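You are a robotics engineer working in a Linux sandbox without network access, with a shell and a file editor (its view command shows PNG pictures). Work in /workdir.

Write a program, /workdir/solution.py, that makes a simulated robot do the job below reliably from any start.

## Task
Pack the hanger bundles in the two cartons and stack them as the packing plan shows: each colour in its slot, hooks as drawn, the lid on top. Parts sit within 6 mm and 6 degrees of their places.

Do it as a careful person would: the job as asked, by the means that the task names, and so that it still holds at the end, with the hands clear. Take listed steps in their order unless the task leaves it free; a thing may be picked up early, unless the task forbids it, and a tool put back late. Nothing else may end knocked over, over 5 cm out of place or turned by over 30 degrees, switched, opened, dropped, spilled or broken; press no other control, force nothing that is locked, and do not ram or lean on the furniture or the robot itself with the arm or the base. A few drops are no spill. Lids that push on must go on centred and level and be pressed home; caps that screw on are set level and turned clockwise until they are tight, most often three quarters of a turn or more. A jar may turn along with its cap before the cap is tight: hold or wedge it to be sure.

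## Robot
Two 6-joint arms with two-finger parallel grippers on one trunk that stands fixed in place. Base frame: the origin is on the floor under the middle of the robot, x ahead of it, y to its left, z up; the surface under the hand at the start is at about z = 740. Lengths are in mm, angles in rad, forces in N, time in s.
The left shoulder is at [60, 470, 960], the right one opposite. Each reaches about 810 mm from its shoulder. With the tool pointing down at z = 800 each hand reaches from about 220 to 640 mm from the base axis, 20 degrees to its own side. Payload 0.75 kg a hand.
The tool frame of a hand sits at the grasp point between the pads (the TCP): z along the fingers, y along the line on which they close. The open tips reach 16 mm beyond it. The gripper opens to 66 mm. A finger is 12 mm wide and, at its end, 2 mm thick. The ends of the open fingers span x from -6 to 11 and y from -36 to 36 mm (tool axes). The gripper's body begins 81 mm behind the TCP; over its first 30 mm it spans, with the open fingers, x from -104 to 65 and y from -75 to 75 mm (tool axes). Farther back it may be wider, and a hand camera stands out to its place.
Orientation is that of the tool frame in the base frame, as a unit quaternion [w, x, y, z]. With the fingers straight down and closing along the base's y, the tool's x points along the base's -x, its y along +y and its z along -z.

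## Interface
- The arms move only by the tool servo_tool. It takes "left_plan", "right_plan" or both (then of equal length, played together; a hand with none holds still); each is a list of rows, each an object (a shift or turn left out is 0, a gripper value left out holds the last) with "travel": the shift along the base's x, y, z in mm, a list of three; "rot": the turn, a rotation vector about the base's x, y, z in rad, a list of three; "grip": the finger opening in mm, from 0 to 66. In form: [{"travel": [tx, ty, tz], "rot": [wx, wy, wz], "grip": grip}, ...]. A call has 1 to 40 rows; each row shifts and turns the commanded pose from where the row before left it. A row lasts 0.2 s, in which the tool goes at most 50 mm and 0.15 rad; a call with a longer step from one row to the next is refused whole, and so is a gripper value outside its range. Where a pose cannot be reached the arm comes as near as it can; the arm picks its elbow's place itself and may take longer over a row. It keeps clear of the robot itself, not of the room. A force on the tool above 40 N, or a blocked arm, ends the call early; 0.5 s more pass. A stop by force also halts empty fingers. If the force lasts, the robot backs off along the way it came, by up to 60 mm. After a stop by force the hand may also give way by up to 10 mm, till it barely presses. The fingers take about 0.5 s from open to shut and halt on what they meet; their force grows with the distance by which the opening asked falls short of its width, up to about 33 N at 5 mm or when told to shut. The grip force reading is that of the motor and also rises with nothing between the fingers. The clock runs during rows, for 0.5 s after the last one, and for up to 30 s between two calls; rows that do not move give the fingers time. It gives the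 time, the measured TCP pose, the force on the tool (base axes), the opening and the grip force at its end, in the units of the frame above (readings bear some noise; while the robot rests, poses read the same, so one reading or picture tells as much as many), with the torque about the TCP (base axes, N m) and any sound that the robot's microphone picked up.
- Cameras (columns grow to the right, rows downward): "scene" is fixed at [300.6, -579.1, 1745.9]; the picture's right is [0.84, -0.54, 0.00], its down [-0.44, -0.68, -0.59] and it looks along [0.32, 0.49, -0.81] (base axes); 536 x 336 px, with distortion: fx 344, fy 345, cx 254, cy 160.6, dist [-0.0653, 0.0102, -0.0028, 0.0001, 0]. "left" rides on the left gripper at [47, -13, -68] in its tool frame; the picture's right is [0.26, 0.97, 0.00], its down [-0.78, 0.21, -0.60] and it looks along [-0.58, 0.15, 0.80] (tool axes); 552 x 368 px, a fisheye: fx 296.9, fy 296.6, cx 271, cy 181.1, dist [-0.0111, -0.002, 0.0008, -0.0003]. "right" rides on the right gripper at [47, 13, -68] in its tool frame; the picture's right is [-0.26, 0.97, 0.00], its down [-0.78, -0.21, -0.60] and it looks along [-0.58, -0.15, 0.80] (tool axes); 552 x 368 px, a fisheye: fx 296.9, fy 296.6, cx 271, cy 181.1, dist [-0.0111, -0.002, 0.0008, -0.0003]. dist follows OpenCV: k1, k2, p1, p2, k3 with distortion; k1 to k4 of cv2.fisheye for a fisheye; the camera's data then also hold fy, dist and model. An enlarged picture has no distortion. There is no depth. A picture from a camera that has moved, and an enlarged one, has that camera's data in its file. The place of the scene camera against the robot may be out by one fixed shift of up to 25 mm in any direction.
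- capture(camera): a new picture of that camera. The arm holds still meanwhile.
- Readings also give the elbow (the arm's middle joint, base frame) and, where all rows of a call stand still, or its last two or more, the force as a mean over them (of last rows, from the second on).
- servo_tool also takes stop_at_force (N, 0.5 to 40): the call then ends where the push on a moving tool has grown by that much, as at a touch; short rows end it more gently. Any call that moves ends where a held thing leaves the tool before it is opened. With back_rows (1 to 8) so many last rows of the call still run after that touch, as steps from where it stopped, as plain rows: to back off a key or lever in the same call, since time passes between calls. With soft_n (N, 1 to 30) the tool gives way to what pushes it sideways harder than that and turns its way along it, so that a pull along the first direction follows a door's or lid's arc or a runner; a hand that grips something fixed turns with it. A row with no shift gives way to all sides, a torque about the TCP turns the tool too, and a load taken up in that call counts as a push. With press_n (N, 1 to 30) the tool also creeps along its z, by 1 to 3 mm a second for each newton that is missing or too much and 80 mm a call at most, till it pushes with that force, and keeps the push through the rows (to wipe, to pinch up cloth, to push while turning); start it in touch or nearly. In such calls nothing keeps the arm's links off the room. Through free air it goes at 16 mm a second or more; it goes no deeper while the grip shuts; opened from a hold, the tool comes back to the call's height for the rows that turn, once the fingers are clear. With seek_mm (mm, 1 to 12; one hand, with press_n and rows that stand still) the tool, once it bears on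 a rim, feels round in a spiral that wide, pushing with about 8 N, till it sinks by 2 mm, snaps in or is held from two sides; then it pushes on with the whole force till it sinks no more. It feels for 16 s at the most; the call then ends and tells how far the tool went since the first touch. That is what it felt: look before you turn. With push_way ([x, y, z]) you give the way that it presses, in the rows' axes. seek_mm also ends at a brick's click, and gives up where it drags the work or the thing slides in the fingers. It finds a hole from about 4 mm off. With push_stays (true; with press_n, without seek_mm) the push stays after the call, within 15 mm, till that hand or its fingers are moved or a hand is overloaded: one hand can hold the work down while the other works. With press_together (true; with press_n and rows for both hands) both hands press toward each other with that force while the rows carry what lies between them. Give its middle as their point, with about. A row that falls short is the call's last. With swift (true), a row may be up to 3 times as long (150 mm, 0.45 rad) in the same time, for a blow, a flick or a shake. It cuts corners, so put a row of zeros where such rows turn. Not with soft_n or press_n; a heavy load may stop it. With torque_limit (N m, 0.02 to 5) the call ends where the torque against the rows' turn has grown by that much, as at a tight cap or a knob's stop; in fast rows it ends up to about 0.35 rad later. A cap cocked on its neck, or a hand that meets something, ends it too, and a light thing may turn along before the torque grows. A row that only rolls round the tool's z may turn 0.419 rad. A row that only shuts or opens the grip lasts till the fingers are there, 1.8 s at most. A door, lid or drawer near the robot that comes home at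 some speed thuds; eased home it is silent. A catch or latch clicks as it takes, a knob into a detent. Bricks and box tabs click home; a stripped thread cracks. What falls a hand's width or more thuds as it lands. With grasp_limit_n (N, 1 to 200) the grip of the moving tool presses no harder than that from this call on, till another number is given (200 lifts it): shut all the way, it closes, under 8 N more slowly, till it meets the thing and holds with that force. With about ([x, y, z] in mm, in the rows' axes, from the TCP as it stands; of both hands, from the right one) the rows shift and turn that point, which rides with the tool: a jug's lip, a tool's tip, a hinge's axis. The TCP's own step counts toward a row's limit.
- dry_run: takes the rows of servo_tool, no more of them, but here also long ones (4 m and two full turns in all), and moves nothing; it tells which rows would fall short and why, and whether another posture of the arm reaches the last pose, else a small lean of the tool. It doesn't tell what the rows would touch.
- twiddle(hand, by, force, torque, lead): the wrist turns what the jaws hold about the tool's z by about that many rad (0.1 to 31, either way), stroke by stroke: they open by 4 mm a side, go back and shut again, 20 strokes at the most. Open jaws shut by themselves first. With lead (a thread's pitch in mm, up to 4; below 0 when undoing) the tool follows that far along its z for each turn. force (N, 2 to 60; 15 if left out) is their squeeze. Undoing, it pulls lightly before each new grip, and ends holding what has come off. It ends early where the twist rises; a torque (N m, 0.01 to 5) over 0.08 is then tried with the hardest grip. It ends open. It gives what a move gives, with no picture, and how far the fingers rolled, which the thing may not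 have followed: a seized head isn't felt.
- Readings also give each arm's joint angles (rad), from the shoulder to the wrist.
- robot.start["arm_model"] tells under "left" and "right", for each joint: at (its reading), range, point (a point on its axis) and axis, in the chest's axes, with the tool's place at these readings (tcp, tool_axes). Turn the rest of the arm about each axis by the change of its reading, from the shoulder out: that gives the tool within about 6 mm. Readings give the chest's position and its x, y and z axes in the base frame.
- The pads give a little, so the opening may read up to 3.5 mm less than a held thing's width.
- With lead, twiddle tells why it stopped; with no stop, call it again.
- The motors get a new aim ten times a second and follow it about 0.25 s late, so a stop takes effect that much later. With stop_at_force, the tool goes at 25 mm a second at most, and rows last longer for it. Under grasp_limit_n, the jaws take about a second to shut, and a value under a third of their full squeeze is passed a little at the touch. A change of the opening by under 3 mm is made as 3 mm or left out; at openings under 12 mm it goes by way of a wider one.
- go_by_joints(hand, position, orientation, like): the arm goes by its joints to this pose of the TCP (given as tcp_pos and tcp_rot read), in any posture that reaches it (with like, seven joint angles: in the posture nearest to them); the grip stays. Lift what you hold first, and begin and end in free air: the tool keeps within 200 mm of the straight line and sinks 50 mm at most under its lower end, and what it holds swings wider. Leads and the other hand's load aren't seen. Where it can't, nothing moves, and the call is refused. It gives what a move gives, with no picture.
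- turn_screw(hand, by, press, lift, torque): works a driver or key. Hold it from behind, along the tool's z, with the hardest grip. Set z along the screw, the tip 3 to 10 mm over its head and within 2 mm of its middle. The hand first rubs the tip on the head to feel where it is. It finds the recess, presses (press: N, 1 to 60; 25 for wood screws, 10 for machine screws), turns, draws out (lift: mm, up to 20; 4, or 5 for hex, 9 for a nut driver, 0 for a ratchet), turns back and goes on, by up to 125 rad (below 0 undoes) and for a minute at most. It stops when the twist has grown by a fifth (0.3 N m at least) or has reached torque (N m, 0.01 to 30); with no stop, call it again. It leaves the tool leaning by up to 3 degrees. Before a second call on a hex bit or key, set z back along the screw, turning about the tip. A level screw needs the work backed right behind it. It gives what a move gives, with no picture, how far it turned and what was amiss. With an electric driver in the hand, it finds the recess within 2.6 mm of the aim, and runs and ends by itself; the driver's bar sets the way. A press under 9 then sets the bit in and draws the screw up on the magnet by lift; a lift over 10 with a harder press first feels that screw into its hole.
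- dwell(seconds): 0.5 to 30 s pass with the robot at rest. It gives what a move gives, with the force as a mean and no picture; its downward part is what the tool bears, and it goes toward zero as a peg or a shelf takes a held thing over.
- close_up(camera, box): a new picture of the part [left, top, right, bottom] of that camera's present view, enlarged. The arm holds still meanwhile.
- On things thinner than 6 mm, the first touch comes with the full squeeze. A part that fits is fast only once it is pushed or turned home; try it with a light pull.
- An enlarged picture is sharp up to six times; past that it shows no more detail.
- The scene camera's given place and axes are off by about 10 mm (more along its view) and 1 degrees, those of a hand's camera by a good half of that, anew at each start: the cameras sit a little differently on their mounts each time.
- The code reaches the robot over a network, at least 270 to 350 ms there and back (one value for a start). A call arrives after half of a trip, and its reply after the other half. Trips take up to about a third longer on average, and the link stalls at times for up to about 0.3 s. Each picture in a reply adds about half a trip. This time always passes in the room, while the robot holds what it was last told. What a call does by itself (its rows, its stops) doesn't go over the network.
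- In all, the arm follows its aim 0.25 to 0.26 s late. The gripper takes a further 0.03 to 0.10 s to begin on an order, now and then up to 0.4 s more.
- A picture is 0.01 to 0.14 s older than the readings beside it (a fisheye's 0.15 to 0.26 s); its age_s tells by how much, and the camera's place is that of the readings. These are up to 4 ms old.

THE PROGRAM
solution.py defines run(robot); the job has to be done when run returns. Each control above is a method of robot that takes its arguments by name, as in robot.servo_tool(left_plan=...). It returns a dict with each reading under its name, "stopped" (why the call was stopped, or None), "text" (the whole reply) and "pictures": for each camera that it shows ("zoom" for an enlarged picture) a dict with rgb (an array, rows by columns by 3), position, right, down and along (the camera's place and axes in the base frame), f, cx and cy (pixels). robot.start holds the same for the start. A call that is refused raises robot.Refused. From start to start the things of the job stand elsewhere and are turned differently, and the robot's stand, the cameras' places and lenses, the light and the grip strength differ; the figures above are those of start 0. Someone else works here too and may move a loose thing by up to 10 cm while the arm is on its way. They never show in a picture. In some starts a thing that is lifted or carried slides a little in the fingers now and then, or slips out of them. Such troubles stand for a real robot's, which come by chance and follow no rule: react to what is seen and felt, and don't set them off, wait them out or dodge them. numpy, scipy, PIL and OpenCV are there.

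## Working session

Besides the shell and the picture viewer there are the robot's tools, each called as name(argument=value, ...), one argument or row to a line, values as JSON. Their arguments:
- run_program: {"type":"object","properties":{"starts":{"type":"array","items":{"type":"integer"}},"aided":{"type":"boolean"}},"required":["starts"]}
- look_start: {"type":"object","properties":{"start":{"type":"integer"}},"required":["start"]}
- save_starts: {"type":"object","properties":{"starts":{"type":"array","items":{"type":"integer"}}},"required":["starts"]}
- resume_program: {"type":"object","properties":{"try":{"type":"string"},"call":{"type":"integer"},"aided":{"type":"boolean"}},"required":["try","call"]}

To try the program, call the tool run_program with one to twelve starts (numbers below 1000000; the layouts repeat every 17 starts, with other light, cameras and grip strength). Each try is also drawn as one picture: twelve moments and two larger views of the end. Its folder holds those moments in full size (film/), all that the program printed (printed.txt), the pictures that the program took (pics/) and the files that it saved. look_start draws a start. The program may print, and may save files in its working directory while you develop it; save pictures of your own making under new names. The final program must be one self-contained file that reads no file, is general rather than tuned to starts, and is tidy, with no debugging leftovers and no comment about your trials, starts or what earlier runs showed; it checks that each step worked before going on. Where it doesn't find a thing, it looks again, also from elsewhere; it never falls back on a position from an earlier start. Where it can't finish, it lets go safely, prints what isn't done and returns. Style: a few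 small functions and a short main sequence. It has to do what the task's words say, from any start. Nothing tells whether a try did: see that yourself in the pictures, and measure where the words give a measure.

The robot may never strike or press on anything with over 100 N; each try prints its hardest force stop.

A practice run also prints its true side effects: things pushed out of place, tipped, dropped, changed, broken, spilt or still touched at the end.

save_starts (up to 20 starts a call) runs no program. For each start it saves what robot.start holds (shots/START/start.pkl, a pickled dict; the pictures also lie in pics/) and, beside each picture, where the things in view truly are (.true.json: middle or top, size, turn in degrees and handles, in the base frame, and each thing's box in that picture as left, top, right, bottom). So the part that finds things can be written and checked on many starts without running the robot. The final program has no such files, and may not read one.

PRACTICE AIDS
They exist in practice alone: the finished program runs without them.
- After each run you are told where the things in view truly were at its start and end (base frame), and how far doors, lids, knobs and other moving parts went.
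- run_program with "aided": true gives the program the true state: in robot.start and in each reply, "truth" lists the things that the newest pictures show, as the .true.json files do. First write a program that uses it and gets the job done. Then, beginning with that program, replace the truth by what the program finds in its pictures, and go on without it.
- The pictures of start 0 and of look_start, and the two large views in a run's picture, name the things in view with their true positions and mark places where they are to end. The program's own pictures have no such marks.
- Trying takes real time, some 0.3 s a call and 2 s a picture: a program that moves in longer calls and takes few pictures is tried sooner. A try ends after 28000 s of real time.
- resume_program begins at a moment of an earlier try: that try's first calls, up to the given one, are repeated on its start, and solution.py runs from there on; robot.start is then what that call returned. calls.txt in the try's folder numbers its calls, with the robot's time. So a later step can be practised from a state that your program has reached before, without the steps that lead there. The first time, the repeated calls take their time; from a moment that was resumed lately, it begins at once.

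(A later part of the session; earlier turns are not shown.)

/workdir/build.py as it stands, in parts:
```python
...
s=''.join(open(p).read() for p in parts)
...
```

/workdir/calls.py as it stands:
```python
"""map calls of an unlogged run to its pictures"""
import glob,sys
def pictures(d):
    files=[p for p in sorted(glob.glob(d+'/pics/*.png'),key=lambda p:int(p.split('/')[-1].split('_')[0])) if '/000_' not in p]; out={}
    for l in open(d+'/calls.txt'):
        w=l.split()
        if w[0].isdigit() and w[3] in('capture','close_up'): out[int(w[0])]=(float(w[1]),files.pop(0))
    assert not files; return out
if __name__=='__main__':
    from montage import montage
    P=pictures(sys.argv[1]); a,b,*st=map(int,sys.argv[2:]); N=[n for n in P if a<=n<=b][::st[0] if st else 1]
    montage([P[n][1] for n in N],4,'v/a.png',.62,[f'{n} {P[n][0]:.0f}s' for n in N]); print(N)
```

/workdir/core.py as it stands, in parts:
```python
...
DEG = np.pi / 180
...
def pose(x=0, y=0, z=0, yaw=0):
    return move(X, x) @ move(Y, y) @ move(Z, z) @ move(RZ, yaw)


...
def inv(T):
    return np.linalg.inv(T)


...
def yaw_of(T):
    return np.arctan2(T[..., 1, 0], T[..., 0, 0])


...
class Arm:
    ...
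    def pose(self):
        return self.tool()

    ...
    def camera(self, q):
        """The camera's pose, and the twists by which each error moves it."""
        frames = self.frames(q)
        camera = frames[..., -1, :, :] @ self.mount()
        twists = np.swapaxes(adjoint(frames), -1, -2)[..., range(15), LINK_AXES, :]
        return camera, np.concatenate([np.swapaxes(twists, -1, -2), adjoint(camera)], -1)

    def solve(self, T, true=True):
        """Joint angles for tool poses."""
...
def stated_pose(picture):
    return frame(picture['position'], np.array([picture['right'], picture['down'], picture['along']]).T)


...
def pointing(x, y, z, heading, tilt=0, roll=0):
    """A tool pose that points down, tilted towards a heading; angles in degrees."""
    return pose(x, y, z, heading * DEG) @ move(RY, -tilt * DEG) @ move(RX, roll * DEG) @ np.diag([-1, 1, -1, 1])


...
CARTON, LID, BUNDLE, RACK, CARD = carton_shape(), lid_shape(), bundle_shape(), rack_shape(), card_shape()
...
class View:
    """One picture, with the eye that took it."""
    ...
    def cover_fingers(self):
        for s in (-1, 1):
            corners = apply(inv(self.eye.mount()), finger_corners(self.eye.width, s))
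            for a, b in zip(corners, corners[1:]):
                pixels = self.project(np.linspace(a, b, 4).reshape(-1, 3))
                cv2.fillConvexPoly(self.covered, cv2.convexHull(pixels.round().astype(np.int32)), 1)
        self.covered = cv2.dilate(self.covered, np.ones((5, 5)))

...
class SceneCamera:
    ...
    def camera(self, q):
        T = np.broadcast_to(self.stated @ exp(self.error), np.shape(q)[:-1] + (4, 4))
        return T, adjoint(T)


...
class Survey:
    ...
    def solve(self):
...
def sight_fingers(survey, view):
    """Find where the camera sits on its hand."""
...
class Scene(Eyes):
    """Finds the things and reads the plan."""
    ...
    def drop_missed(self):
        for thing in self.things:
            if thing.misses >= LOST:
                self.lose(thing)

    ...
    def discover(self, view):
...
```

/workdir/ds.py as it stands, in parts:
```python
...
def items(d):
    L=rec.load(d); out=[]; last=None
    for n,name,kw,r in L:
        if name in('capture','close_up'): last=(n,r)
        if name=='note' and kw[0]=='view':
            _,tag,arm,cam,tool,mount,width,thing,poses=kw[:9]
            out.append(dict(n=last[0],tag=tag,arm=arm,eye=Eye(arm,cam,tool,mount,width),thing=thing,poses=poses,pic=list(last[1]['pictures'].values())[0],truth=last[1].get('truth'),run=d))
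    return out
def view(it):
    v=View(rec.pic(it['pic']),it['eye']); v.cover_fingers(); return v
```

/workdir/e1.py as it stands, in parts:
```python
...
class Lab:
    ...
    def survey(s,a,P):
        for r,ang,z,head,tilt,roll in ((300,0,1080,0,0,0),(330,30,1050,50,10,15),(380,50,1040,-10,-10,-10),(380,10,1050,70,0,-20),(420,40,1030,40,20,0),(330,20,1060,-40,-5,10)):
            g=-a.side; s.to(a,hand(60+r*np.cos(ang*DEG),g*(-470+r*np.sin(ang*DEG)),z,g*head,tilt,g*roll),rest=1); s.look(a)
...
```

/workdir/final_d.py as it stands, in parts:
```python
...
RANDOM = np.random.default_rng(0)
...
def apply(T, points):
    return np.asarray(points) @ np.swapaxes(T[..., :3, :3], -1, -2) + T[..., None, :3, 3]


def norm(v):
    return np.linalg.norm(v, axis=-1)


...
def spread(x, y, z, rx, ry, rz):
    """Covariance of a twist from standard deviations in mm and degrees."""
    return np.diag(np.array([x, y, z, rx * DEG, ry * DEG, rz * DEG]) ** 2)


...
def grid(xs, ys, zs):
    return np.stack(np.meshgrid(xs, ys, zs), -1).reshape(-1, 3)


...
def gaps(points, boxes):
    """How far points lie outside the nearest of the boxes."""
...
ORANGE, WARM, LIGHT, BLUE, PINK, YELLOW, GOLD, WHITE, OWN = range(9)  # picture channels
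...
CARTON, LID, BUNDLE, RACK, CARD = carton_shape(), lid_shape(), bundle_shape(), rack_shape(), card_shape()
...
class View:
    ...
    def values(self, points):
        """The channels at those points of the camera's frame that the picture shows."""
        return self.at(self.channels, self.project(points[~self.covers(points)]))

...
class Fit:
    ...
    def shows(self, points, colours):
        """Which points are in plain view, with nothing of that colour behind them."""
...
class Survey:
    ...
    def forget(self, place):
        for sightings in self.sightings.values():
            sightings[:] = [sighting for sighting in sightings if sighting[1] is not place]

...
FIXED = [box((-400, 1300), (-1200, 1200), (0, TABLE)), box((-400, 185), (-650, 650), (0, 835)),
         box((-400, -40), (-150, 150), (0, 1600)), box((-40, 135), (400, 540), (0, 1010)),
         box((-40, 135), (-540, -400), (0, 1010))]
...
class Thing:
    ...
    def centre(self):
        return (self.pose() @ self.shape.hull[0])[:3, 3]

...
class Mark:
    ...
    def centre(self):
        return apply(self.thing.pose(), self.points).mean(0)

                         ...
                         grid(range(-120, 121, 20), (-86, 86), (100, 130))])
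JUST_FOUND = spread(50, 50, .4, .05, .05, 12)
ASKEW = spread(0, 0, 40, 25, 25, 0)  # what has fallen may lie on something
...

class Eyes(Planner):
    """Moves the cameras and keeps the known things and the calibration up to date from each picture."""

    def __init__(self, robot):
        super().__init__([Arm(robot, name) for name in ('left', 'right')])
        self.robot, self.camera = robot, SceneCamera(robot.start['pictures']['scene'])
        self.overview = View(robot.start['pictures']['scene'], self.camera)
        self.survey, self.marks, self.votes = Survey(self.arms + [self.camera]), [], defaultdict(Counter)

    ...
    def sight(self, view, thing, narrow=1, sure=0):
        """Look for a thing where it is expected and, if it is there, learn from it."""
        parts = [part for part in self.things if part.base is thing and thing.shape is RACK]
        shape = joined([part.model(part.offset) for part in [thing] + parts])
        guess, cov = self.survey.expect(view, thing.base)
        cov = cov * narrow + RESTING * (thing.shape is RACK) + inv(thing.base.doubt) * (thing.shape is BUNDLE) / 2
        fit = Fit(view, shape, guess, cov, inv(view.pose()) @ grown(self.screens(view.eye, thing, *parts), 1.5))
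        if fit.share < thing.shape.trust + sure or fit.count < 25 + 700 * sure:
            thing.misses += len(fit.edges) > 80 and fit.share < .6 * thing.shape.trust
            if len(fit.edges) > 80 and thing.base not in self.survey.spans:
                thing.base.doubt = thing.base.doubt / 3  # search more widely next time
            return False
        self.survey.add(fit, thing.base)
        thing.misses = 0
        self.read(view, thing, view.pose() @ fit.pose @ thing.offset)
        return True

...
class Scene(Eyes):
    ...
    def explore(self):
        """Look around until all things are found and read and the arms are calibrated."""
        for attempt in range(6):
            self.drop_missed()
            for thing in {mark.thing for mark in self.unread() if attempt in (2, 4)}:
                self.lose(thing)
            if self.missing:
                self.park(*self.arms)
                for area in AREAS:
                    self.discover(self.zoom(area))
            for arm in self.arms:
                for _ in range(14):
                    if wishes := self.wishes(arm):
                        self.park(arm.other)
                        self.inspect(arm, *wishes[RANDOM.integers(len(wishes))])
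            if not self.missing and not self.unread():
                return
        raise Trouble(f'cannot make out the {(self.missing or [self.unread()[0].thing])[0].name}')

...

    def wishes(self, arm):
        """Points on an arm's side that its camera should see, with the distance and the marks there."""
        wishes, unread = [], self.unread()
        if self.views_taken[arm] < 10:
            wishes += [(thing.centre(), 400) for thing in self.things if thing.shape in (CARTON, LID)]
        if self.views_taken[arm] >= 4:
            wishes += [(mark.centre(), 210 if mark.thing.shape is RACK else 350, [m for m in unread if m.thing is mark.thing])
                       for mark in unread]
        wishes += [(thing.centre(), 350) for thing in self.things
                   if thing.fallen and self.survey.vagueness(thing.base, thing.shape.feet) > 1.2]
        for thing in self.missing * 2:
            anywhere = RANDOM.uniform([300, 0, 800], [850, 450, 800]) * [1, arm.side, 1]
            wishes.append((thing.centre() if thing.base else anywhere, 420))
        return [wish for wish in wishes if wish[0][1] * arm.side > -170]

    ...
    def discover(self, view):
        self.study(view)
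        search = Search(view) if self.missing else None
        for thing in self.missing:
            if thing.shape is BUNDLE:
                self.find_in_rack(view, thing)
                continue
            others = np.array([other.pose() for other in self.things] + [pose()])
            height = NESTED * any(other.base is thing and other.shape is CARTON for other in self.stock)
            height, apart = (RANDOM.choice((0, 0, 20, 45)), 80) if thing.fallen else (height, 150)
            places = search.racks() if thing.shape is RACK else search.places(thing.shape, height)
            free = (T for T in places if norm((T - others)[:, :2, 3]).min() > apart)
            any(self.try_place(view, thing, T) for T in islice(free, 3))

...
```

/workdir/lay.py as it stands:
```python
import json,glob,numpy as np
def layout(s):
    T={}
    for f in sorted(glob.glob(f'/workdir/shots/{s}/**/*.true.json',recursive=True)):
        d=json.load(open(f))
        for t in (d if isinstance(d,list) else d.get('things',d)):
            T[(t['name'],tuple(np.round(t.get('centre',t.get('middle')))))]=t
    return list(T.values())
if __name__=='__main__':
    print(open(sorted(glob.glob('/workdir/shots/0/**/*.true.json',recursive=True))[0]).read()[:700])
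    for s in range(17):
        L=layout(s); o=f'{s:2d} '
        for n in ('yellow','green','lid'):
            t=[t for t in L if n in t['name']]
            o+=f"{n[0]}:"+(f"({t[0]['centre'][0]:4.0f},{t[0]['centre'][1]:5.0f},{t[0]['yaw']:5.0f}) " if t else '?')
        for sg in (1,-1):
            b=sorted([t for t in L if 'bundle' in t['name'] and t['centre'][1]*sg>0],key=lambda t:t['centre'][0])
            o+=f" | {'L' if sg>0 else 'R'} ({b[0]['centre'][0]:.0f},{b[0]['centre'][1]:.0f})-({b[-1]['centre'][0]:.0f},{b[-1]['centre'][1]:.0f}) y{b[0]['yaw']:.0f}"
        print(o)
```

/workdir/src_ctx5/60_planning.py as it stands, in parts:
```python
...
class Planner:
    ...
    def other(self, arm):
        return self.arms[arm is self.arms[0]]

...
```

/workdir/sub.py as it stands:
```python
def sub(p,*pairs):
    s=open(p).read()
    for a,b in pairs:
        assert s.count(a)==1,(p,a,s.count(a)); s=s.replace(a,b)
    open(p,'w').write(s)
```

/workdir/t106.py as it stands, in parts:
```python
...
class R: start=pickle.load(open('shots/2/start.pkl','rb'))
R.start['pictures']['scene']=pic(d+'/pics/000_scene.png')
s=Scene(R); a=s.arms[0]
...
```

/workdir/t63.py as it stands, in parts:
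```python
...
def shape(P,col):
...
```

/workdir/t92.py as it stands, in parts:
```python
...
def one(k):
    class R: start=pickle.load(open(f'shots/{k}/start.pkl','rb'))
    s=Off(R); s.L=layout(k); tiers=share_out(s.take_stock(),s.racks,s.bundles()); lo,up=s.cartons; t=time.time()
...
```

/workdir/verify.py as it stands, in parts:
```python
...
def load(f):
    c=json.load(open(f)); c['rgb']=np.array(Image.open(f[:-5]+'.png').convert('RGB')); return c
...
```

```bash
cd /workdir && export OMP_NUM_THREADS=1 && cat > t107.py <<'E'
"""replay the first look-around of an unlogged run from its pictures"""
import json,pickle,sys,time,importlib,numpy as np
from PIL import Image
from calls import pictures
S=importlib.import_module(sys.argv[1]); globals().update({k:v for k,v in vars(S).items() if k[0]!='_'})
from lay import layout
np.set_printoptions(precision=1,suppress=True,linewidth=190)
def xyz(T): return np.r_[T[:2,3],yaw_of(T)/DEG].round().astype(int).tolist()
def pic(p):
    c=json.load(open(p.replace('.png','.json'))); c['rgb']=np.array(Image.open(p).convert('RGB')); return c
def begin(d):
    k=int(d.split('start')[1])%17
    class R: start=pickle.load(open(f'shots/{k}/start.pkl','rb'))
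    R.start['pictures']['scene']=pic(d+'/pics/000_scene.png'); s=Scene(R)
    for arm in s.arms: arm.q=arm.solve(pointing(270,540*arm.side,1100,0))
    return s,k
def view_of(s,p):
    c=pic(p)
    if 'zoom' in p: return View(c,s.camera)
    arm=s.arms['right' in p]; arm.q=arm.solve(stated_pose(c)@inv(arm.stated_mount),False); o=arm.other; o.q=o.solve(pointing(270,540*o.side,1100,0))
    v=View(c,arm); sight_fingers(s.survey,v); v.cover_fingers(); return v
if __name__=='__main__':
    d=sys.argv[2]; P=pictures(d); s,k=begin(d)
    print([(t['name'][:10],t['centre'][:2],t['yaw']) for t in layout(k) if 'bundle' not in t['name']])
    for n,(t,p) in P.items():
        if n>int(sys.argv[3]): break
        s.discover(view_of(s,p)); s.drop_missed()
        print(n,p[-9:-4],[(t.name[:4],*xyz(t.pose()),t.misses) for t in s.things if t.shape is not BUNDLE],s.camera.error[:3],s.camera.error[3:]/DEG,len(s.survey.sightings[s.camera]),flush=True)
E
timeout 100 python3 t107.py final_d runs/045_start172 75
```

```text
[('yellow ban', [460.0, 22.0], 168.0), ('green band', [752.0, -280.0], 154.0), ('carton lid', [589.0, 387.0], -91.0)]
3 _zoom [('lid', 615, 348, 0, 0)] [ 1.1 -3.  -5.8] [-0.4 -0.3  0.3] 1
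4 _zoom [('lid', 612, 354, -1, 0), ('rack', 441, -294, 90, 0)] [ 1.7 -6.2 -8.4] [-0.7 -0.4  0.4] 3
6 _left [('lid', 612, 354, -1, np.int64(0)), ('pack', 737, 436, -82, 0), ('rack', 441, -294, 90, 0)] [ 1.7 -6.2 -8.4] [-0.7 -0.4  0.4] 3
7 _zoom [('lid', 612, 360, -1, 0), ('pack', 737, 436, -82, np.int64(0)), ('rack', 438, -285, 90, 0)] [  2.6  -9.1 -10.2] [-1.  -0.6  0.6] 5
9 _left [('cart', 458, 29, 168, 0), ('lid', 632, 347, -1, 0), ('pack', 731, 431, -83, np.int64(0)), ('rack', 461, -299, 90, np.int64(1)), ('rack', 337, 408, 98, 0)] [ -0.6 -25.5   4.8] [-0.9 -0.7  0.5] 5
10 _zoom [('cart', 457, 29, 168, np.int64(1)), ('lid', 632, 347, -1, np.int64(0)), ('pack', 731, 431, -83, np.int64(1)), ('rack', 459, -298, 90, 0), ('rack', 337, 408, 98, 0)] [  1.  -28.7   5.4] [-1.  -0.7  0.5] 7
12 _left [('cart', 463, 31, 169, 0), ('lid', 635, 350, 0, 0), ('pack', 730, 433, -82, np.int64(1)), ('rack', 468, -296, 90, np.int64(1)), ('rack', 339, 409, 99, 0)] [  4.2 -30.3   6.9] [-1.  -1.   0.1] 7
13 _zoom [('cart', 463, 31, 169, np.int64(1)), ('lid', 635, 350, 0, 0), ('pack', 730, 433, -82, np.int64(2)), ('rack', 468, -296, 90, 0), ('rack', 339, 409, 99, np.int64(1))] [  4.4 -32.    7.3] [-1.1 -1.1  0.1] 8
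15 _left [('cart', 465, 31, 169, 0), ('cart', 759, -266, 155, 0), ('lid', 636, 350, 0, 0), ('pack', 730, 433, -82, 0), ('rack', 470, -296, 90, np.int64(0)), ('rack', 340, 409, 99, np.int64(1))] [  4.3 -32.6   7.9] [-1.1 -1.1  0.1] 8
17 _left [('cart', 465, 31, 169, 0), ('cart', 759, -266, 155, 0), ('lid', 636, 350, 0, np.int64(0)), ('pack', 730, 433, -82, 0), ('rack', 469, -296, 90, np.int64(0)), ('rack', 340, 409, 99, np.int64(1))] [  4.4 -32.6   7.9] [-1.1 -1.1  0.1] 8
19 _left [('cart', 464, 31, 169, 0), ('cart', 759, -266, 155, 0), ('lid', 635, 350, 0, np.int64(0)), ('pack', 730, 433, -83, 0), ('rack', 470, -296, 90, np.int64(0)), ('rack', 339, 408, 99, 0)] [  5.4 -32.1   8. ] [-1.1 -1.1  0. ] 8
21 _left [('cart', 464, 31, 169, 0), ('cart', 759, -266, 155, 0), ('lid', 635, 350, 0, 0), ('pack', 730, 433, -83, 0), ('rack', 469, -296, 90, np.int64(0)), ('rack', 339, 408, 99, 0)] [  5.5 -31.8   8. ] [-1.  -1.1  0. ] 8
23 _left [('cart', 464, 31, 169, 0), ('cart', 759, -267, 155, 0), ('lid', 635, 350, 0, np.int64(0)), ('pack', 730, 433, -83, 0), ('rack', 470, -296, 90, np.int64(0)), ('rack', 339, 408, 99, 0)] [  5.  -31.9   8.2] [-1.  -1.1  0. ] 8
25 _left [('cart', 464, 31, 169, 0), ('cart', 759, -267, 155, 0), ('lid', 635, 350, 0, 0), ('pack', 730, 432, -83, 0), ('rack', 470, -296, 90, np.int64(0)), ('rack', 339, 408, 99, 0)] [  5.  -31.9   8.2] [-1.  -1.1  0. ] 8
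27 _left [('cart', 464, 31, 169, 0), ('cart', 759, -267, 155, 0), ('lid', 635, 350, 0, 0), ('pack', 730, 432, -83, 0), ('rack', 470, -296, 90, np.int64(0)), ('rack', 339, 408, 99, 0)] [  5.2 -31.9   8.1] [-1.1 -1.1  0. ] 8
29 _left [('cart', 464, 31, 169, 0), ('cart', 759, -267, 155, 0), ('lid', 635, 350, 0, 0), ('pack', 730, 432, -83, 0), ('rack', 470, -296, 90, np.int64(0)), ('rack', 339, 408, 99, 0)] [  5.4 -31.9   8.1] [-1.  -1.1  0. ] 8
31 _left [('cart', 464, 31, 169, 0), ('cart', 759, -267, 155, 0), ('lid', 635, 350, 0, 0), ('pack', 730, 432, -83, 0), ('rack', 470, -296, 90, np.int64(0)), ('rack', 339, 408, 99, 0)] [  5.4 -32.    8.1] [-1.1 -1.1  0. ] 8
34 right [('cart', 456, 24, 168, 0), ('cart', 748, -277, 154, 0), ('lid', 631, 342, -1, 0), ('pack', 727, 423, -83, 0), ('rack', 459, -302, 90, np.int64(0)), ('rack', 336, 403, 98, 0)] [  6.7 -31.8   7.9] [-1.  -0.8  0.5] 8
36 right [('cart', 456, 24, 169, 0), ('cart', 748, -278, 154, 0), ('lid', 630, 342, 0, 0), ('pack', 725, 423, -83, 0), ('rack', 459, -303, 90, np.int64(1)), ('rack', 334, 402, 99, 0)] [  9.1 -31.8   7.9] [-1.  -0.9  0.4] 8
38 right [('cart', 456, 24, 168, 0), ('cart', 747, -278, 154, 0), ('lid', 630, 342, 0, 0), ('pack', 725, 423, -83, 0), ('rack', 459, -303, 90, np.int64(2)), ('rack', 334, 402, 99, 0)] [  9.  -31.7   7.8] [-1.  -0.8  0.4] 8
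39 _zoom [('cart', 456, 24, 168, np.int64(1)), ('cart', 747, -278, 154, np.int64(1)), ('lid', 630, 342, 0, np.int64(0)), ('pack', 725, 423, -83, np.int64(1)), ('rack', 459, -303, 90, 0), ('rack', 334, 402, 99, np.int64(0))] [  8.9 -32.8   8. ] [-1.1 -0.8  0.4] 9
41 right [('cart', 456, 24, 168, 0), ('cart', 747, -278, 154, np.int64(1)), ('lid', 630, 342, 0, np.int64(0)), ('pack', 725, 423, -83, 0), ('rack', 459, -303, 90, np.int64(1)), ('rack', 334, 402, 99, 0)] [  8.6 -32.7   8.2] [-1.1 -0.8  0.4] 9
43 right [('cart', 456, 24, 168, 0), ('cart', 747, -278, 154, 0), ('lid', 630, 342, 0, np.int64(0)), ('pack', 725, 423, -83, 0), ('rack', 459, -303, 90, np.int64(2)), ('rack', 335, 402, 99, 0)] [  8.3 -32.7   8.1] [-1.1 -0.8  0.4] 9
45 right [('cart', 455, 23, 168, 0), ('cart', 747, -278, 154, 0), ('lid', 630, 341, 0, np.int64(0)), ('pack', 725, 423, -83, 0), ('rack', 334, 402, 99, 0)] [  8.4 -32.7   8.2] [-1.1 -0.8  0.4] 4
46 _zoom [('cart', 455, 23, 168, np.int64(1)), ('cart', 747, -278, 154, np.int64(1)), ('lid', 630, 341, 0, np.int64(0)), ('pack', 725, 423, -83, np.int64(1)), ('rack', 334, 402, 99, np.int64(1))] [  8.4 -32.7   8.2] [-1.1 -0.8  0.4] 4
48 right [('cart', 456, 23, 168, 0), ('cart', 747, -279, 154, np.int64(1)), ('lid', 630, 341, 0, np.int64(0)), ('pack', 725, 422, -83, np.int64(1)), ('rack', 379, -292, 90, 0), ('rack', 335, 401, 99, 0)] [  5.6 -20.6   7. ] [-0.6 -0.7  0.3] 4
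50 right [('cart', 456, 23, 168, 0), ('cart', 747, -279, 154, 0), ('lid', 630, 341, 0, np.int64(0)), ('pack', 725, 422, -83, np.int64(1)), ('rack', 378, -292, 90, 0), ('rack', 335, 402, 99, 0)] [  5.3 -20.6   7. ] [-0.6 -0.7  0.3] 4
52 right [('cart', 456, 23, 168, 0), ('cart', 747, -279, 154, 0), ('lid', 630, 341, 0, np.int64(0)), ('pack', 726, 422, -83, np.int64(1)), ('rack', 378, -292, 90, 0), ('rack', 335, 402, 99, 0)] [  5.2 -20.6   7. ] [-0.6 -0.7  0.3] 4
54 right [('cart', 456, 23, 168, 0), ('cart', 748, -279, 154, 0), ('lid', 631, 341, 0, np.int64(0)), ('pack', 726, 422, -83, 0), ('rack', 378, -292, 90, 0), ('rack', 335, 402, 99, 0)] [  5.1 -20.7   7. ] [-0.6 -0.7  0.3] 4
56 right [('cart', 456, 23, 168, 0), ('cart', 748, -279, 154, 0), ('lid', 631, 341, 0, np.int64(0)), ('pack', 726, 422, -83, 0), ('rack', 378, -292, 90, 0), ('rack', 335, 402, 99, 0)] [  5.1 -20.7   7. ] [-0.6 -0.7  0.3] 4
58 right [('cart', 456, 23, 168, 0), ('cart', 748, -279, 154, 0), ('lid', 631, 341, 0, np.int64(0)), ('pack', 726, 422, -83, 0), ('rack', 378, -292, 90, 0), ('rack', 335, 402, 99, 0)] [  5.1 -20.7   7. ] [-0.6 -0.7  0.3] 4
60 right [('cart', 456, 23, 168, 0), ('cart', 748, -278, 154, 0), ('lid', 631, 341, 0, np.int64(0)), ('pack', 726, 422, -83, 0), ('rack', 378, -292, 90, 0), ('rack', 335, 402, 99, 0)] [  5.1 -20.7   7. ] [-0.6 -0.7  0.3] 4
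63 _left [('cart', 456, 23, 168, 0), ('cart', 748, -278, 154, 0), ('lid', 631, 341, 0, np.int64(0)), ('pack', 726, 422, -83, 0), ('rack', 377, -292, 90, 0), ('rack', 335, 402, 99, 0)] [  5.2 -20.6   7. ] [-0.6 -0.7  0.3] 4
65 _left [('cart', 456, 23, 168, 0), ('cart', 747, -278, 154, 0), ('lid', 631, 341, 0, np.int64(0)), ('pack', 726, 422, -83, 0), ('rack', 377, -292, 90, 0), ('rack', 335, 402, 99, 0)] [  5.2 -20.6   7. ] [-0.6 -0.7  0.3] 4
66 _zoom [('cart', 456, 23, 168, np.int64(1)), ('cart', 747, -278, 154, 0), ('lid', 631, 341, 0, np.int64(0)), ('pack', 726, 422, -83, 0), ('rack', 377, -292, 90, np.int64(1)), ('rack', 335, 402, 99, 0)] [  5.2 -20.6   7. ] [-0.6 -0.7  0.3] 4
68 right [('cart', 456, 23, 168, 0), ('cart', 748, -278, 154, 0), ('lid', 631, 341, 0, np.int64(0)), ('pack', 726, 423, -83, 0), ('rack', 378, -292, 90, 0), ('rack', 335, 402, 99, np.int64(0))] [  5.2 -20.6   7. ] [-0.6 -0.7  0.3] 4
73 _left [('cart', 456, 23, 168, 0), ('cart', 748, -278, 154, 0), ('lid', 631, 341, 0, np.int64(0)), ('pack', 726, 423, -83, 0), ('rack', 378, -292, 90, 0), ('rack', 335, 402, 99, np.int64(1))] [  5.2 -20.6   7. ] [-0.6 -0.7  0.3] 4
74 _zoom [('cart', 456, 23, 168, np.int64(1)), ('cart', 748, -278, 154, 0), ('lid', 631, 341, 0, np.int64(0)), ('pack', 726, 423, -83, 0), ('rack', 378, -292, 90, np.int64(1)), ('rack', 335, 402, 99, np.int64(1))] [  5.2 -20.6   7. ] [-0.6 -0.7  0.3] 4
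```

```bash
cd /workdir && export OMP_NUM_THREADS=1 && cat > /tmp/ed.py <<'E'
from sub import sub
sub('src/70_scene.py',
("""JUST_FOUND = spread(50""", """HANDLE, BESIDE_HANDLE = grid(range(-40, 41, 5), 0, 50), grid(range(-80, 81, 20), (-55, 55), 25)
JUST_FOUND = spread(50"""),
("""        if fit.share < thing.shape.trust + sure or fit.count < 25 + 700 * sure:
""", """        mistaken = sure and thing.shape is LID and not shows_handle(fit)
        if mistaken or fit.share < thing.shape.trust + sure or fit.count < 25 + 700 * sure:
"""),
("""class Eyes(Planner):""", '''def shows_handle(fit):
    """The lid's outline also fits one corner of it or of the table; its pale handle does not."""
    handle, face = (fit.view.values(apply(fit.pose, points[fit.shows(points, np.full(len(points), OWN))]))[:, WARM]
                    for points in (HANDLE, BESIDE_HANDLE))
    return min(len(handle), len(face)) > 5 and np.percentile(handle, 75) < np.median(face) - .15


class Eyes(Planner):'''),
("""            others = np.array([other.pose() for other in self.things] + [pose()])
""", """            others = np.vstack([FIXED[1:], *(other.pose() @ other.shape.hull for other in self.things)])
"""),
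("""(RANDOM.choice((0, 0, 20, 45)), 80) if thing.fallen else (height, 150)""", """(RANDOM.choice((0, 0, 20, 45)), 0) if thing.fallen else (height, 40)"""),
("""if norm((T - others)[:, :2, 3]).min() > apart)""", """if gaps((T @ thing.shape.hull[0])[:3, 3], others) > apart)"""),
("""self.wishes(arm):""", """self.wishes(arm, attempt % 2):"""),
("""    def wishes(self, arm):""", """    def wishes(self, arm, widely):"""),
("""thing.centre() if thing.base else anywhere""", """thing.centre() if thing.base and not widely else anywhere"""),
)
E
PYTHONPATH=. python3 /tmp/ed.py && python3 build.py && cp solution.py cand_e.py && cp final_d.py solution.py && cat > t108.py <<'E'
"""lid finding, view by view, old against new"""
import sys; sys.argv[1:1]=['cand_e']
from t107 import *
import cand_e
orig=cand_e.shows_handle; log_=[]
def spy(fit):
    r=orig(fit)
    if fit.share>=.72 and fit.count>=95:
        h,f=(fit.view.values(apply(fit.pose,p[fit.shows(p,np.full(len(p),OWN))]))[:,WARM] for p in (HANDLE,BESIDE_HANDLE))
        log_.append((xyz(fit.view.pose()@fit.pose),round(float(fit.share),2),len(h),len(f),round(float(np.median(f)-np.percentile(h,75)),2) if min(len(h),len(f)) else None,bool(r)))
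    return r
cand_e.shows_handle=spy
for d in sys.argv[2:]:
    P=pictures(d); s,k=begin(d); L=[t for t in layout(k) if 'lid' in t['name']][0]; t0=time.time(); print(d,'true',L['centre'][:2],L['yaw'])
    for i,(n,(t,p)) in enumerate(P.items()):
        if i>11 or not s.missing: break
        log_.clear(); m=[t.name for t in s.missing]; s.discover(view_of(s,p)); s.drop_missed()
        if log_: print('   ',n,p[-8:-4],log_)
    print('   after',i,[(t.name[:4],*xyz(t.pose())) for t in s.things if t.shape is not BUNDLE],'missing',[t.name for t in s.missing],f'{time.time()-t0:.0f}s',flush=True)
E
(timeout 170 python3 t108.py runs/045_start{172,150,151,156,157,160} > /tmp/a.txt 2>&1 &  timeout 170 python3 t108.py runs/045_start{158,164,167,170,171,176} > /tmp/b.txt 2>&1; wait); cat /tmp/a.txt /tmp/b.txt
```

```text
runs/045_start172 true [589.0, 387.0] -91.0
    3 zoom [([615, 336, 0], 0.79, 17, 12, -0.0, False)]
    4 zoom [([612, 400, 90], 0.98, 4, 8, 0.34, False), ([565, 352, 0], 0.78, 16, 10, -0.01, False)]
    6 left [([595, 398, 91], 1.0, 6, 13, 0.35, True)]
   after 5 [('cart', 472, 31, 169), ('cart', 769, -267, 155), ('lid', 595, 398, 90), ('pack', 737, 433, -82), ('rack', 398, -287, 90), ('rack', 346, 408, 99)] missing [] 13s
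runs/045_start150 true [648.0, 386.0] -88.0
    3 zoom [([636, 371, 92], 1.0, 17, 14, 0.35, True)]
   after 6 [('cart', 715, -288, 129), ('cart', 523, 50, 175), ('lid', 652, 388, 92), ('pack', 792, 383, -95), ('rack', 407, 404, 84), ('rack', 408, -302, 86)] missing [] 16s
runs/045_start151 true [597.0, 305.0] -91.0
    6 left [([599, 308, 89], 0.97, 17, 18, 0.36, True)]
   after 12 [('cart', 430, -25, 144), ('cart', 635, -374, 89), ('lid', 601, 309, 89), ('pack', 761, 322, -84)] missing ['rack', 'rack'] 31s
runs/045_start156 true [604.0, 307.0] -96.0
    3 zoom [([609, 301, 83], 0.96, 17, 15, 0.35, True)]
   after 2 [('cart', 615, -345, 76), ('cart', 459, 7, 8), ('lid', 611, 301, 83), ('pack', 774, 265, -89), ('rack', 354, 318, 79), ('rack', 350, -319, 94)] missing [] 6s
runs/045_start157 true [703.0, 407.0] -82.0
    4 zoom [([703, 383, 98], 1.0, 17, 18, 0.35, True)]
   after 2 [('cart', 585, 80, -2), ('cart', 756, -200, 103), ('lid', 703, 384, 98), ('pack', 869, 399, -87), ('rack', 462, -270, 97), ('rack', 446, 342, 86)] missing [] 6s
runs/045_start160 true [597.0, 217.0] -91.0
    3 zoom [([587, 219, 90], 1.0, 0, 0, None, False), ([587, 219, 90], 1.0, 0, 0, None, False)]
    4 zoom [([587, 218, 90], 1.0, 0, 0, None, False), ([588, 218, 90], 1.0, 0, 0, None, False)]
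    6 left [([603, 231, 91], 0.98, 17, 17, 0.36, True)]
   after 12 [('cart', 678, -89, 13), ('cart', 715, -458, 37), ('lid', 609, 231, 91), ('pack', 752, 349, -96), ('rack', 367, -269, 85)] missing ['rack'] 22s
runs/045_start158 true [586.0, 222.0] -87.0
    6 left [([580, 224, 91], 1.0, 17, 18, 0.36, True)]
   after 12 [('cart', 491, -87, 159), ('cart', 696, -396, 172), ('lid', 592, 229, 93), ('pack', 726, 249, -89), ('rack', 362, 210, 91)] missing ['rack'] 22s
runs/045_start164 true [632.0, 383.0] -90.0
    3 zoom [([589, 382, 91], 0.94, 17, 18, 0.34, True)]
   after 7 [('cart', 770, -292, 83), ('cart', 492, 22, 168), ('lid', 631, 375, 89), ('pack', 770, 271, -86), ('rack', 369, -353, 90), ('rack', 397, 348, 93)] missing [] 12s
runs/045_start167 true [648.0, 386.0] -88.0
    3 zoom [([648, 387, 92], 0.95, 17, 18, 0.34, True)]
   after 5 [('cart', 527, 51, 175), ('cart', 717, -289, 129), ('lid', 656, 388, 92), ('pack', 796, 389, -95), ('rack', 412, 405, 84), ('rack', 410, -301, 86)] missing [] 9s
runs/045_start170 true [690.0, 390.0] -90.0
    3 zoom [([686, 374, 90], 1.0, 17, 17, 0.36, True)]
   after 3 [('cart', 793, -285, 54), ('cart', 591, 73, 153), ('lid', 694, 393, 90), ('pack', 831, 405, -86), ('rack', 448, 411, 80), ('rack', 456, -239, 94)] missing [] 7s
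runs/045_start171 true [646.0, 253.0] -95.0
    3 zoom [([667, 256, 84], 1.0, 17, 18, 0.34, True)]
   after 5 [('cart', 408, -49, 1), ('cart', 672, -348, 66), ('lid', 645, 252, 85), ('pack', 835, 264, -90), ('rack', 378, -347, 89), ('rack', 391, 229, 85)] missing [] 10s
runs/045_start176 true [705.0, 433.0] -91.0
    3 zoom [([696, 446, 90], 1.0, 13, 10, 0.36, True)]
   after 2 [('cart', 751, -225, 121), ('cart', 530, 126, 166), ('lid', 697, 445, 89), ('pack', 852, 434, -95), ('rack', 434, -189, 84), ('rack', 449, 422, 83)] missing [] 5s
```

```bash
cd /workdir && export OMP_NUM_THREADS=1 && cat > t109.py <<'E'
import sys; sys.argv[1:1]=['cand_e']
from t107 import *
d='runs/045_start172'; P=pictures(d); s,k=begin(d)
for n,(t,p) in P.items():
    if n>60: break
    s.discover(view_of(s,p)); s.drop_missed()
print([(t.name[:4],*xyz(t.pose())) for t in s.things if t.shape is not BUNDLE],s.camera.error[:3],s.camera.error[3:]/DEG)
s.marks=[]; s.stock=[t for t in s.stock if t.shape in (LID,CARD)]
for fallen in (False,True):
  for n in (482,483,499,523,529,535,547,570,577,599):
    for arm in s.arms: arm.q=arm.solve(pointing(270,540*arm.side,1100,0))
    old=s.lid.base; s.lid.fallen=fallen; s.missing=[s.lid]; s.discover(view_of(s,P[n][1]))
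    print(fallen,n,P[n][1][-8:-4],'missing' if s.missing else (xyz(s.lid.pose()),round(s.lid.pose()[2,3])))
    if s.lid.base is not old: s.survey.forget(s.lid.base); s.survey.solve(); s.lid.base=old
E
(timeout 120 python3 t109.py > /tmp/a.txt 2>&1 & (for m in final_d cand_e; do timeout 60 python3 t107.py $m runs/045_start151 24 | tail -1 | cut -c1-260; done) > /tmp/b.txt 2>&1; wait); cat /tmp/a.txt /tmp/b.txt; diff final_d.py cand_e.py
```

```text
[('cart', 459, 22, 168), ('cart', 750, -279, 154), ('lid', 587, 388, 89), ('pack', 729, 421, -83), ('rack', 380, -293, 90), ('rack', 338, 402, 99)] [17.7  3.  10.5] [-1.6  0.8 -0. ]
False 482 zoom ([606, 304, 90], 740)
False 483 zoom ([606, 304, 90], 740)
False 499 left ([607, 303, 90], 740)
False 523 left ([607, 304, 90], 740)
False 529 left ([606, 303, 90], 740)
False 535 left ([607, 304, 90], 740)
False 547 left ([606, 304, 90], 740)
False 570 left ([607, 303, 90], 740)
False 577 left ([606, 304, 90], 740)
False 599 left ([607, 303, 90], 740)
True 482 zoom ([598, 310, 90], 753)
True 483 zoom ([579, 323, 89], 784)
True 499 left ([607, 303, 90], 739)
True 523 left missing
True 529 left ([607, 303, 90], 739)
True 535 left missing
True 547 left ([607, 304, 90], 739)
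True 570 left missing
True 577 left ([607, 303, 90], 739)
True 599 left ([607, 303, 90], 739)
24 _left [('cart', 430, -27, 144, 0), ('cart', 635, -375, 89, 0), ('lid', 601, 307, 89, 0), ('pack', 761, 321, -84, 0)] [-7.2  9.6 33.9] [-0.5 -0.5 -0. ] 30
24 _left [('cart', 431, -26, 144, 0), ('cart', 635, -375, 89, 0), ('lid', 601, 308, 89, 0), ('pack', 761, 321, -84, 0)] [-7.5  9.4 34.1] [-0.5 -0.5 -0. ] 30
1160a1161
> HANDLE, BESIDE_HANDLE = grid(range(-40, 41, 5), 0, 50), grid(range(-80, 81, 20), (-55, 55), 25)
1167a1169,1175
> def shows_handle(fit):
>     """The lid's outline also fits one corner of it or of the table; its pale handle does not."""
>     handle, face = (fit.view.values(apply(fit.pose, points[fit.shows(points, np.full(len(points), OWN))]))[:, WARM]
>                     for points in (HANDLE, BESIDE_HANDLE))
>     return min(len(handle), len(face)) > 5 and np.percentile(handle, 75) < np.median(face) - .15
> 
> 
1241c1249,1250
<         if fit.share < thing.shape.trust + sure or fit.count < 25 + 700 * sure:
---
>         mistaken = sure and thing.shape is LID and not shows_handle(fit)
>         if mistaken or fit.share < thing.shape.trust + sure or fit.count < 25 + 700 * sure:
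1346c1355
<                     if wishes := self.wishes(arm):
---
>                     if wishes := self.wishes(arm, attempt % 2):
1356c1365
<     def wishes(self, arm):
---
>     def wishes(self, arm, widely):
1368c1377
<             wishes.append((thing.centre() if thing.base else anywhere, 420))
---
>             wishes.append((thing.centre() if thing.base and not widely else anywhere, 420))
1402c1411
<             others = np.array([other.pose() for other in self.things] + [pose()])
---
>             others = np.vstack([FIXED[1:], *(other.pose() @ other.shape.hull for other in self.things)])
1404c1413
<             height, apart = (RANDOM.choice((0, 0, 20, 45)), 80) if thing.fallen else (height, 150)
---
>             height, apart = (RANDOM.choice((0, 0, 20, 45)), 0) if thing.fallen else (height, 40)
1406c1415
<             free = (T for T in places if norm((T - others)[:, :2, 3]).min() > apart)
---
>             free = (T for T in places if gaps((T @ thing.shape.hull[0])[:3, 3], others) > apart)
```

```bash
cd /workdir && export OMP_NUM_THREADS=1 && cat > t110.py <<'E'
import sys; sys.argv[1:1]=['cand_e']
from t107 import *
import cand_e
d=sys.argv[2]; P=pictures(d); s,k=begin(d)
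B=[t for t in layout(k) if 'bundle' in t['name']]
print([np.mean([t['centre'][:2] for t in B if t['centre'][1]*g>0],0) for g in(1,-1)])
ob=Scene.bundles_in
def bi(self,view,rack):
    T=xyz(rack.pose()); r=ob(self,view,rack); print('      try',T,'->',xyz(rack.pose()),[b.colour[:2] for b in r]); return r
Scene.bundles_in=bi
oF=cand_e.Fit
class F(oF):
    def __init__(s,view,shape,*a):
        oF.__init__(s,view,shape,*a)
        if len(shape.edges)>2000: print('         fit',xyz(view.pose()@s.pose),round(float(s.share),2),s.count)
cand_e.Fit=F
for n,(t,p) in P.items():
    if n>int(sys.argv[3]) or not s.missing: break
    print(n,p[-9:-4],[t.name for t in s.missing],flush=True); s.discover(view_of(s,p)); s.drop_missed()
E
(timeout 80 python3 t110.py runs/045_start151 70 > /tmp/a.txt 2>&1 & python3 calls.py runs/045_start151 1 24 1; timeout 70 python3 t110.py runs/045_start158 60 > /tmp/b.txt 2>&1; wait); head -90 /tmp/a.txt; echo; head -40 /tmp/b.txt
```

```text
[3, 4, 6, 7, 9, 10, 12, 13, 15, 16, 18, 19, 21, 22, 24]
[array([349.4, 300. ]), array([ 345.7, -336.8])]
3 _zoom ['carton', 'carton', 'lid', 'packing plan', 'rack', 'rack']
      try [345, -360, 105] -> [401, -345, 105] ['wh', 'pi', 'wh', 'bl', 'go']
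      try [345, -360, 105] -> [401, -345, 105] ['wh', 'pi', 'wh', 'bl', 'go']
4 _zoom ['lid', 'rack', 'rack']
      try [340, 290, 100] -> [283, 280, 100] ['bl', 'wh', 'go', 'go', 'pi']
      try [350, -370, 105] -> [406, -355, 105] ['wh', 'pi', 'wh', 'bl']
      try [355, -345, 90] -> [326, -345, 90] ['pi', 'wh', 'bl', 'go', 'wh', 'bl']
      try [340, 290, 100] -> [283, 280, 100] ['bl', 'wh', 'go', 'go', 'pi']
      try [350, -370, 105] -> [406, -355, 105] ['wh', 'pi', 'wh', 'bl']
      try [355, -345, 90] -> [326, -345, 90] ['pi', 'wh', 'bl', 'go', 'wh', 'bl']
6 _left ['lid', 'rack', 'rack']
7 _zoom ['rack', 'rack']
      try [335, -330, 90] -> [335, -330, 90] ['pi', 'wh', 'bl', 'go', 'wh', 'bl']
      try [310, -335, 90] -> [339, -335, 90] ['pi', 'wh', 'go', 'wh', 'bl']
      try [360, -355, 105] -> [416, -340, 105] ['wh', 'pi', 'wh', 'bl', 'go']
      try [335, -330, 90] -> [335, -330, 90] ['pi', 'wh', 'bl', 'go', 'wh', 'bl']
      try [310, -335, 90] -> [339, -335, 90] ['pi', 'wh', 'go', 'wh', 'bl']
      try [360, -355, 105] -> [416, -340, 105] ['wh', 'pi', 'wh', 'bl', 'go']
9 _left ['rack', 'rack']
      try [385, 300, 100] -> [356, 295, 100] ['pi', 'wh', 'bl', 'wh', 'go', 'go']
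      try [415, 305, 100] -> [358, 295, 100] ['pi', 'wh', 'bl', 'wh', 'go', 'go']
      try [440, 310, 100] -> [469, 315, 100] ['go', 'go', 'go', 'wh', 'pi', 'wh', 'bl']
         fit [466, 322, 100] 0.32 304
      try [385, 300, 100] -> [356, 295, 100] ['pi', 'wh', 'bl', 'wh', 'go', 'go']
      try [415, 305, 100] -> [358, 295, 100] ['pi', 'wh', 'bl', 'wh', 'go', 'go']
      try [440, 310, 100] -> [469, 315, 100] ['go', 'go', 'go', 'wh', 'pi', 'wh', 'bl']
         fit [466, 322, 100] 0.32 303
10 _zoom ['rack', 'rack']
      try [350, 300, 100] -> [293, 290, 100] ['bl', 'wh', 'go', 'go']
      try [375, 310, 100] -> [432, 320, 100] ['go', 'go', 'pi', 'wh', 'bl', 'wh']
      try [340, -335, 90] -> [340, -335, 90] ['wh', 'bl', 'go', 'wh', 'bl']
      try [350, 300, 100] -> [293, 290, 100] ['bl', 'wh', 'go', 'go']
      try [375, 310, 100] -> [432, 320, 100] ['go', 'go', 'pi', 'wh', 'bl', 'wh']
      try [340, -335, 90] -> [340, -335, 90] ['wh', 'bl', 'go', 'wh', 'bl']
12 _left ['rack', 'rack']
      try [375, -320, 95] -> [346, -323, 95] ['pi', 'wh', 'bl', 'go', 'go', 'wh']
      try [415, -380, 100] -> [472, -370, 100] ['wh', 'pi', 'wh', 'bl']
      try [385, -370, 100] -> [442, -360, 100] ['wh', 'pi', 'wh', 'bl', 'go']
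      try [375, -320, 95] -> [346, -323, 95] ['pi', 'wh', 'bl', 'go', 'go', 'wh']
      try [415, -380, 100] -> [472, -370, 100] ['wh', 'pi', 'wh', 'bl']
      try [385, -370, 100] -> [442, -360, 100] ['wh', 'pi', 'wh', 'bl', 'go']
13 _zoom ['rack', 'rack']
      try [340, -330, 90] -> [340, -330, 90] ['wh', 'bl', 'go', 'wh', 'bl']
      try [365, -360, 105] -> [421, -345, 105] ['wh', 'pi', 'wh', 'bl']
      try [310, -330, 90] -> [339, -330, 90] ['wh', 'bl', 'go', 'wh', 'bl']
      try [340, -330, 90] -> [340, -330, 90] ['wh', 'bl', 'go', 'wh', 'bl']
      try [365, -360, 105] -> [421, -345, 105] ['wh', 'pi', 'wh', 'bl']
      try [310, -330, 90] -> [339, -330, 90] ['wh', 'bl', 'go', 'wh', 'bl']
15 _left ['rack', 'rack']
16 _zoom ['rack', 'rack']
      try [340, -330, 90] -> [340, -330, 90] ['pi', 'wh', 'bl', 'go', 'wh', 'bl']
      try [365, -345, 105] -> [421, -330, 105] ['wh', 'pi', 'wh', 'bl', 'go', 'go']
      try [315, -330, 90] -> [344, -330, 90] ['wh', 'bl', 'go', 'wh', 'bl']
      try [340, -330, 90] -> [340, -330, 90] ['pi', 'wh', 'bl', 'go', 'wh', 'bl']
      try [365, -345, 105] -> [421, -330, 105] ['wh', 'pi', 'wh', 'bl', 'go', 'go']
      try [315, -330, 90] -> [344, -330, 90] ['wh', 'bl', 'go', 'wh', 'bl']
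18 _left ['rack', 'rack']
19 _zoom ['rack', 'rack']
      try [345, -335, 90] -> [345, -335, 90] ['pi', 'wh', 'bl', 'go', 'wh', 'bl']
      try [315, -335, 90] -> [344, -335, 90] ['pi', 'wh', 'bl', 'go', 'wh', 'bl']
      try [370, -330, 90] -> [341, -330, 90] ['pi', 'wh', 'bl', 'go', 'wh', 'bl']
      try [345, -335, 90] -> [345, -335, 90] ['pi', 'wh', 'bl', 'go', 'wh', 'bl']
      try [315, -335, 90] -> [344, -335, 90] ['pi', 'wh', 'bl', 'go', 'wh', 'bl']
      try [370, -330, 90] -> [341, -330, 90] ['pi', 'wh', 'bl', 'go', 'wh', 'bl']
21 _left ['rack', 'rack']
22 _zoom ['rack', 'rack']
      try [345, -335, 90] -> [345, -335, 90] ['wh', 'bl', 'go', 'wh', 'bl']
      try [315, -335, 90] -> [344, -335, 90] ['wh', 'bl', 'go', 'wh', 'bl']
      try [370, -330, 90] -> [341, -330, 90] ['pi', 'wh', 'bl', 'go', 'wh', 'bl']
      try [345, -335, 90] -> [345, -335, 90] ['wh', 'bl', 'go', 'wh', 'bl']
      try [315, -335, 90] -> [344, -335, 90] ['wh', 'bl', 'go', 'wh', 'bl']
      try [370, -330, 90] -> [341, -330, 90] ['pi', 'wh', 'bl', 'go', 'wh', 'bl']
24 _left ['rack', 'rack']
      try [345, -310, 85] -> [403, -315, 85] ['wh', 'bl', 'go', 'go']
      try [345, -335, 90] -> [403, -335, 90] ['pi', 'wh', 'bl']
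      try [315, -310, 85] -> [344, -313, 85] ['wh', 'bl', 'go', 'go', 'wh', 'bl']
      try [345, -310, 85] -> [403, -315, 85] ['wh', 'bl', 'go', 'go']
      try [345, -335, 90] -> [403, -335, 90] ['pi', 'wh', 'bl']
      try [315, -310, 85] -> [344, -313, 85] ['wh', 'bl', 'go', 'go', 'wh', 'bl']
25 _zoom ['rack', 'rack']
      try [350, 300, 100] -> [293, 290, 100] ['bl', 'wh', 'go', 'go', 'pi']
      try [380, 305, 100] -> [351, 300, 100] ['pi', 'wh', 'bl', 'wh', 'go', 'go', 'pi']
         fit [354, 301, 100] 0.71 646
      try [345, -335, 90] -> [345, -335, 90] ['pi', 'wh', 'bl', 'go', 'wh', 'bl']
      try [315, -335, 90] -> [344, -335, 90] ['pi', 'wh', 'bl', 'go', 'wh', 'bl']
      try [345, -295, 100] -> [345, -295, 100] ['pi', 'wh', 'go', 'wh', 'bl']
27 _left ['rack']
         fit [355, 301, 101] 0.48 485
28 _zoom ['rack']

[array([356., 204.]), array([ 407.7, -379.8])]
3 _zoom ['carton', 'carton', 'lid', 'packing plan', 'rack', 'rack']
      try [365, -335, 105] -> [421, -320, 105] ['go', 'pi', 'wh', 'bl']
      try [365, -335, 105] -> [421, -320, 105] ['go', 'pi', 'wh', 'bl']
4 _zoom ['lid', 'rack', 'rack']
      try [360, -355, 90] -> [360, -355, 90] ['wh', 'bl', 'wh', 'bl']
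      try [335, -355, 90] -> [364, -355, 90] ['wh', 'bl', 'go', 'wh', 'bl']
      try [335, 225, 90] -> [277, 225, 90] ['bl', 'wh', 'go', 'go', 'pi']
      try [360, -355, 90] -> [360, -355, 90] ['wh', 'bl', 'wh', 'bl']
      try [335, -355, 90] -> [364, -355, 90] ['wh', 'bl', 'go', 'wh', 'bl']
      try [335, 225, 90] -> [277, 225, 90] ['bl', 'wh', 'go', 'go', 'pi']
6 _left ['lid', 'rack', 'rack']
      try [355, 215, 90] -> [297, 215, 90] ['bl', 'wh', 'go', 'go', 'pi']
      try [380, 215, 90] -> [351, 215, 90] ['pi', 'wh', 'bl', 'wh', 'go', 'go', 'pi']
         fit [351, 212, 90] 0.57 532
7 _zoom ['rack']
         fit [351, 213, 89] 0.7 332
      try [380, -370, 90] -> [380, -370, 90] ['wh', 'bl', 'go', 'wh', 'bl']
      try [405, -390, 105] -> [461, -375, 105] ['go', 'pi', 'wh', 'bl']
      try [355, -375, 90] -> [384, -375, 90] ['wh', 'go', 'wh', 'bl']
9 _left ['rack']
         fit [363, 209, 91] 0.82 32
      try [470, -495, 105] -> [526, -480, 105] ['pi', 'wh', 'bl', 'wh']
      try [490, -450, 105] -> [546, -435, 105] ['go', 'pi', 'wh', 'bl']
10 _zoom ['rack']
         fit [360, 210, 91] 0.58 354
      try [400, -375, 90] -> [400, -375, 90] ['wh', 'bl', 'go', 'wh', 'bl']
      try [370, -375, 90] -> [399, -375, 90] ['wh', 'bl', 'go', 'wh', 'bl']
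      try [425, -395, 105] -> [481, -380, 105] ['pi', 'wh', 'bl']
12 _left ['rack']
         fit [362, 210, 91] 0.6 318
13 _zoom ['rack']
         fit [362, 210, 91] 0.54 205
      try [405, -375, 90] -> [405, -375, 90] ['wh', 'bl', 'wh', 'bl']
      try [375, -370, 90] -> [404, -370, 90] ['wh', 'bl', 'go', 'wh', 'bl']
      try [400, -275, 100] -> [457, -265, 100] ['go', 'go']
15 _left ['rack']
         fit [363, 210, 91] 0.66 124
16 _zoom ['rack']
         fit [363, 210, 91] 0.65 148
```

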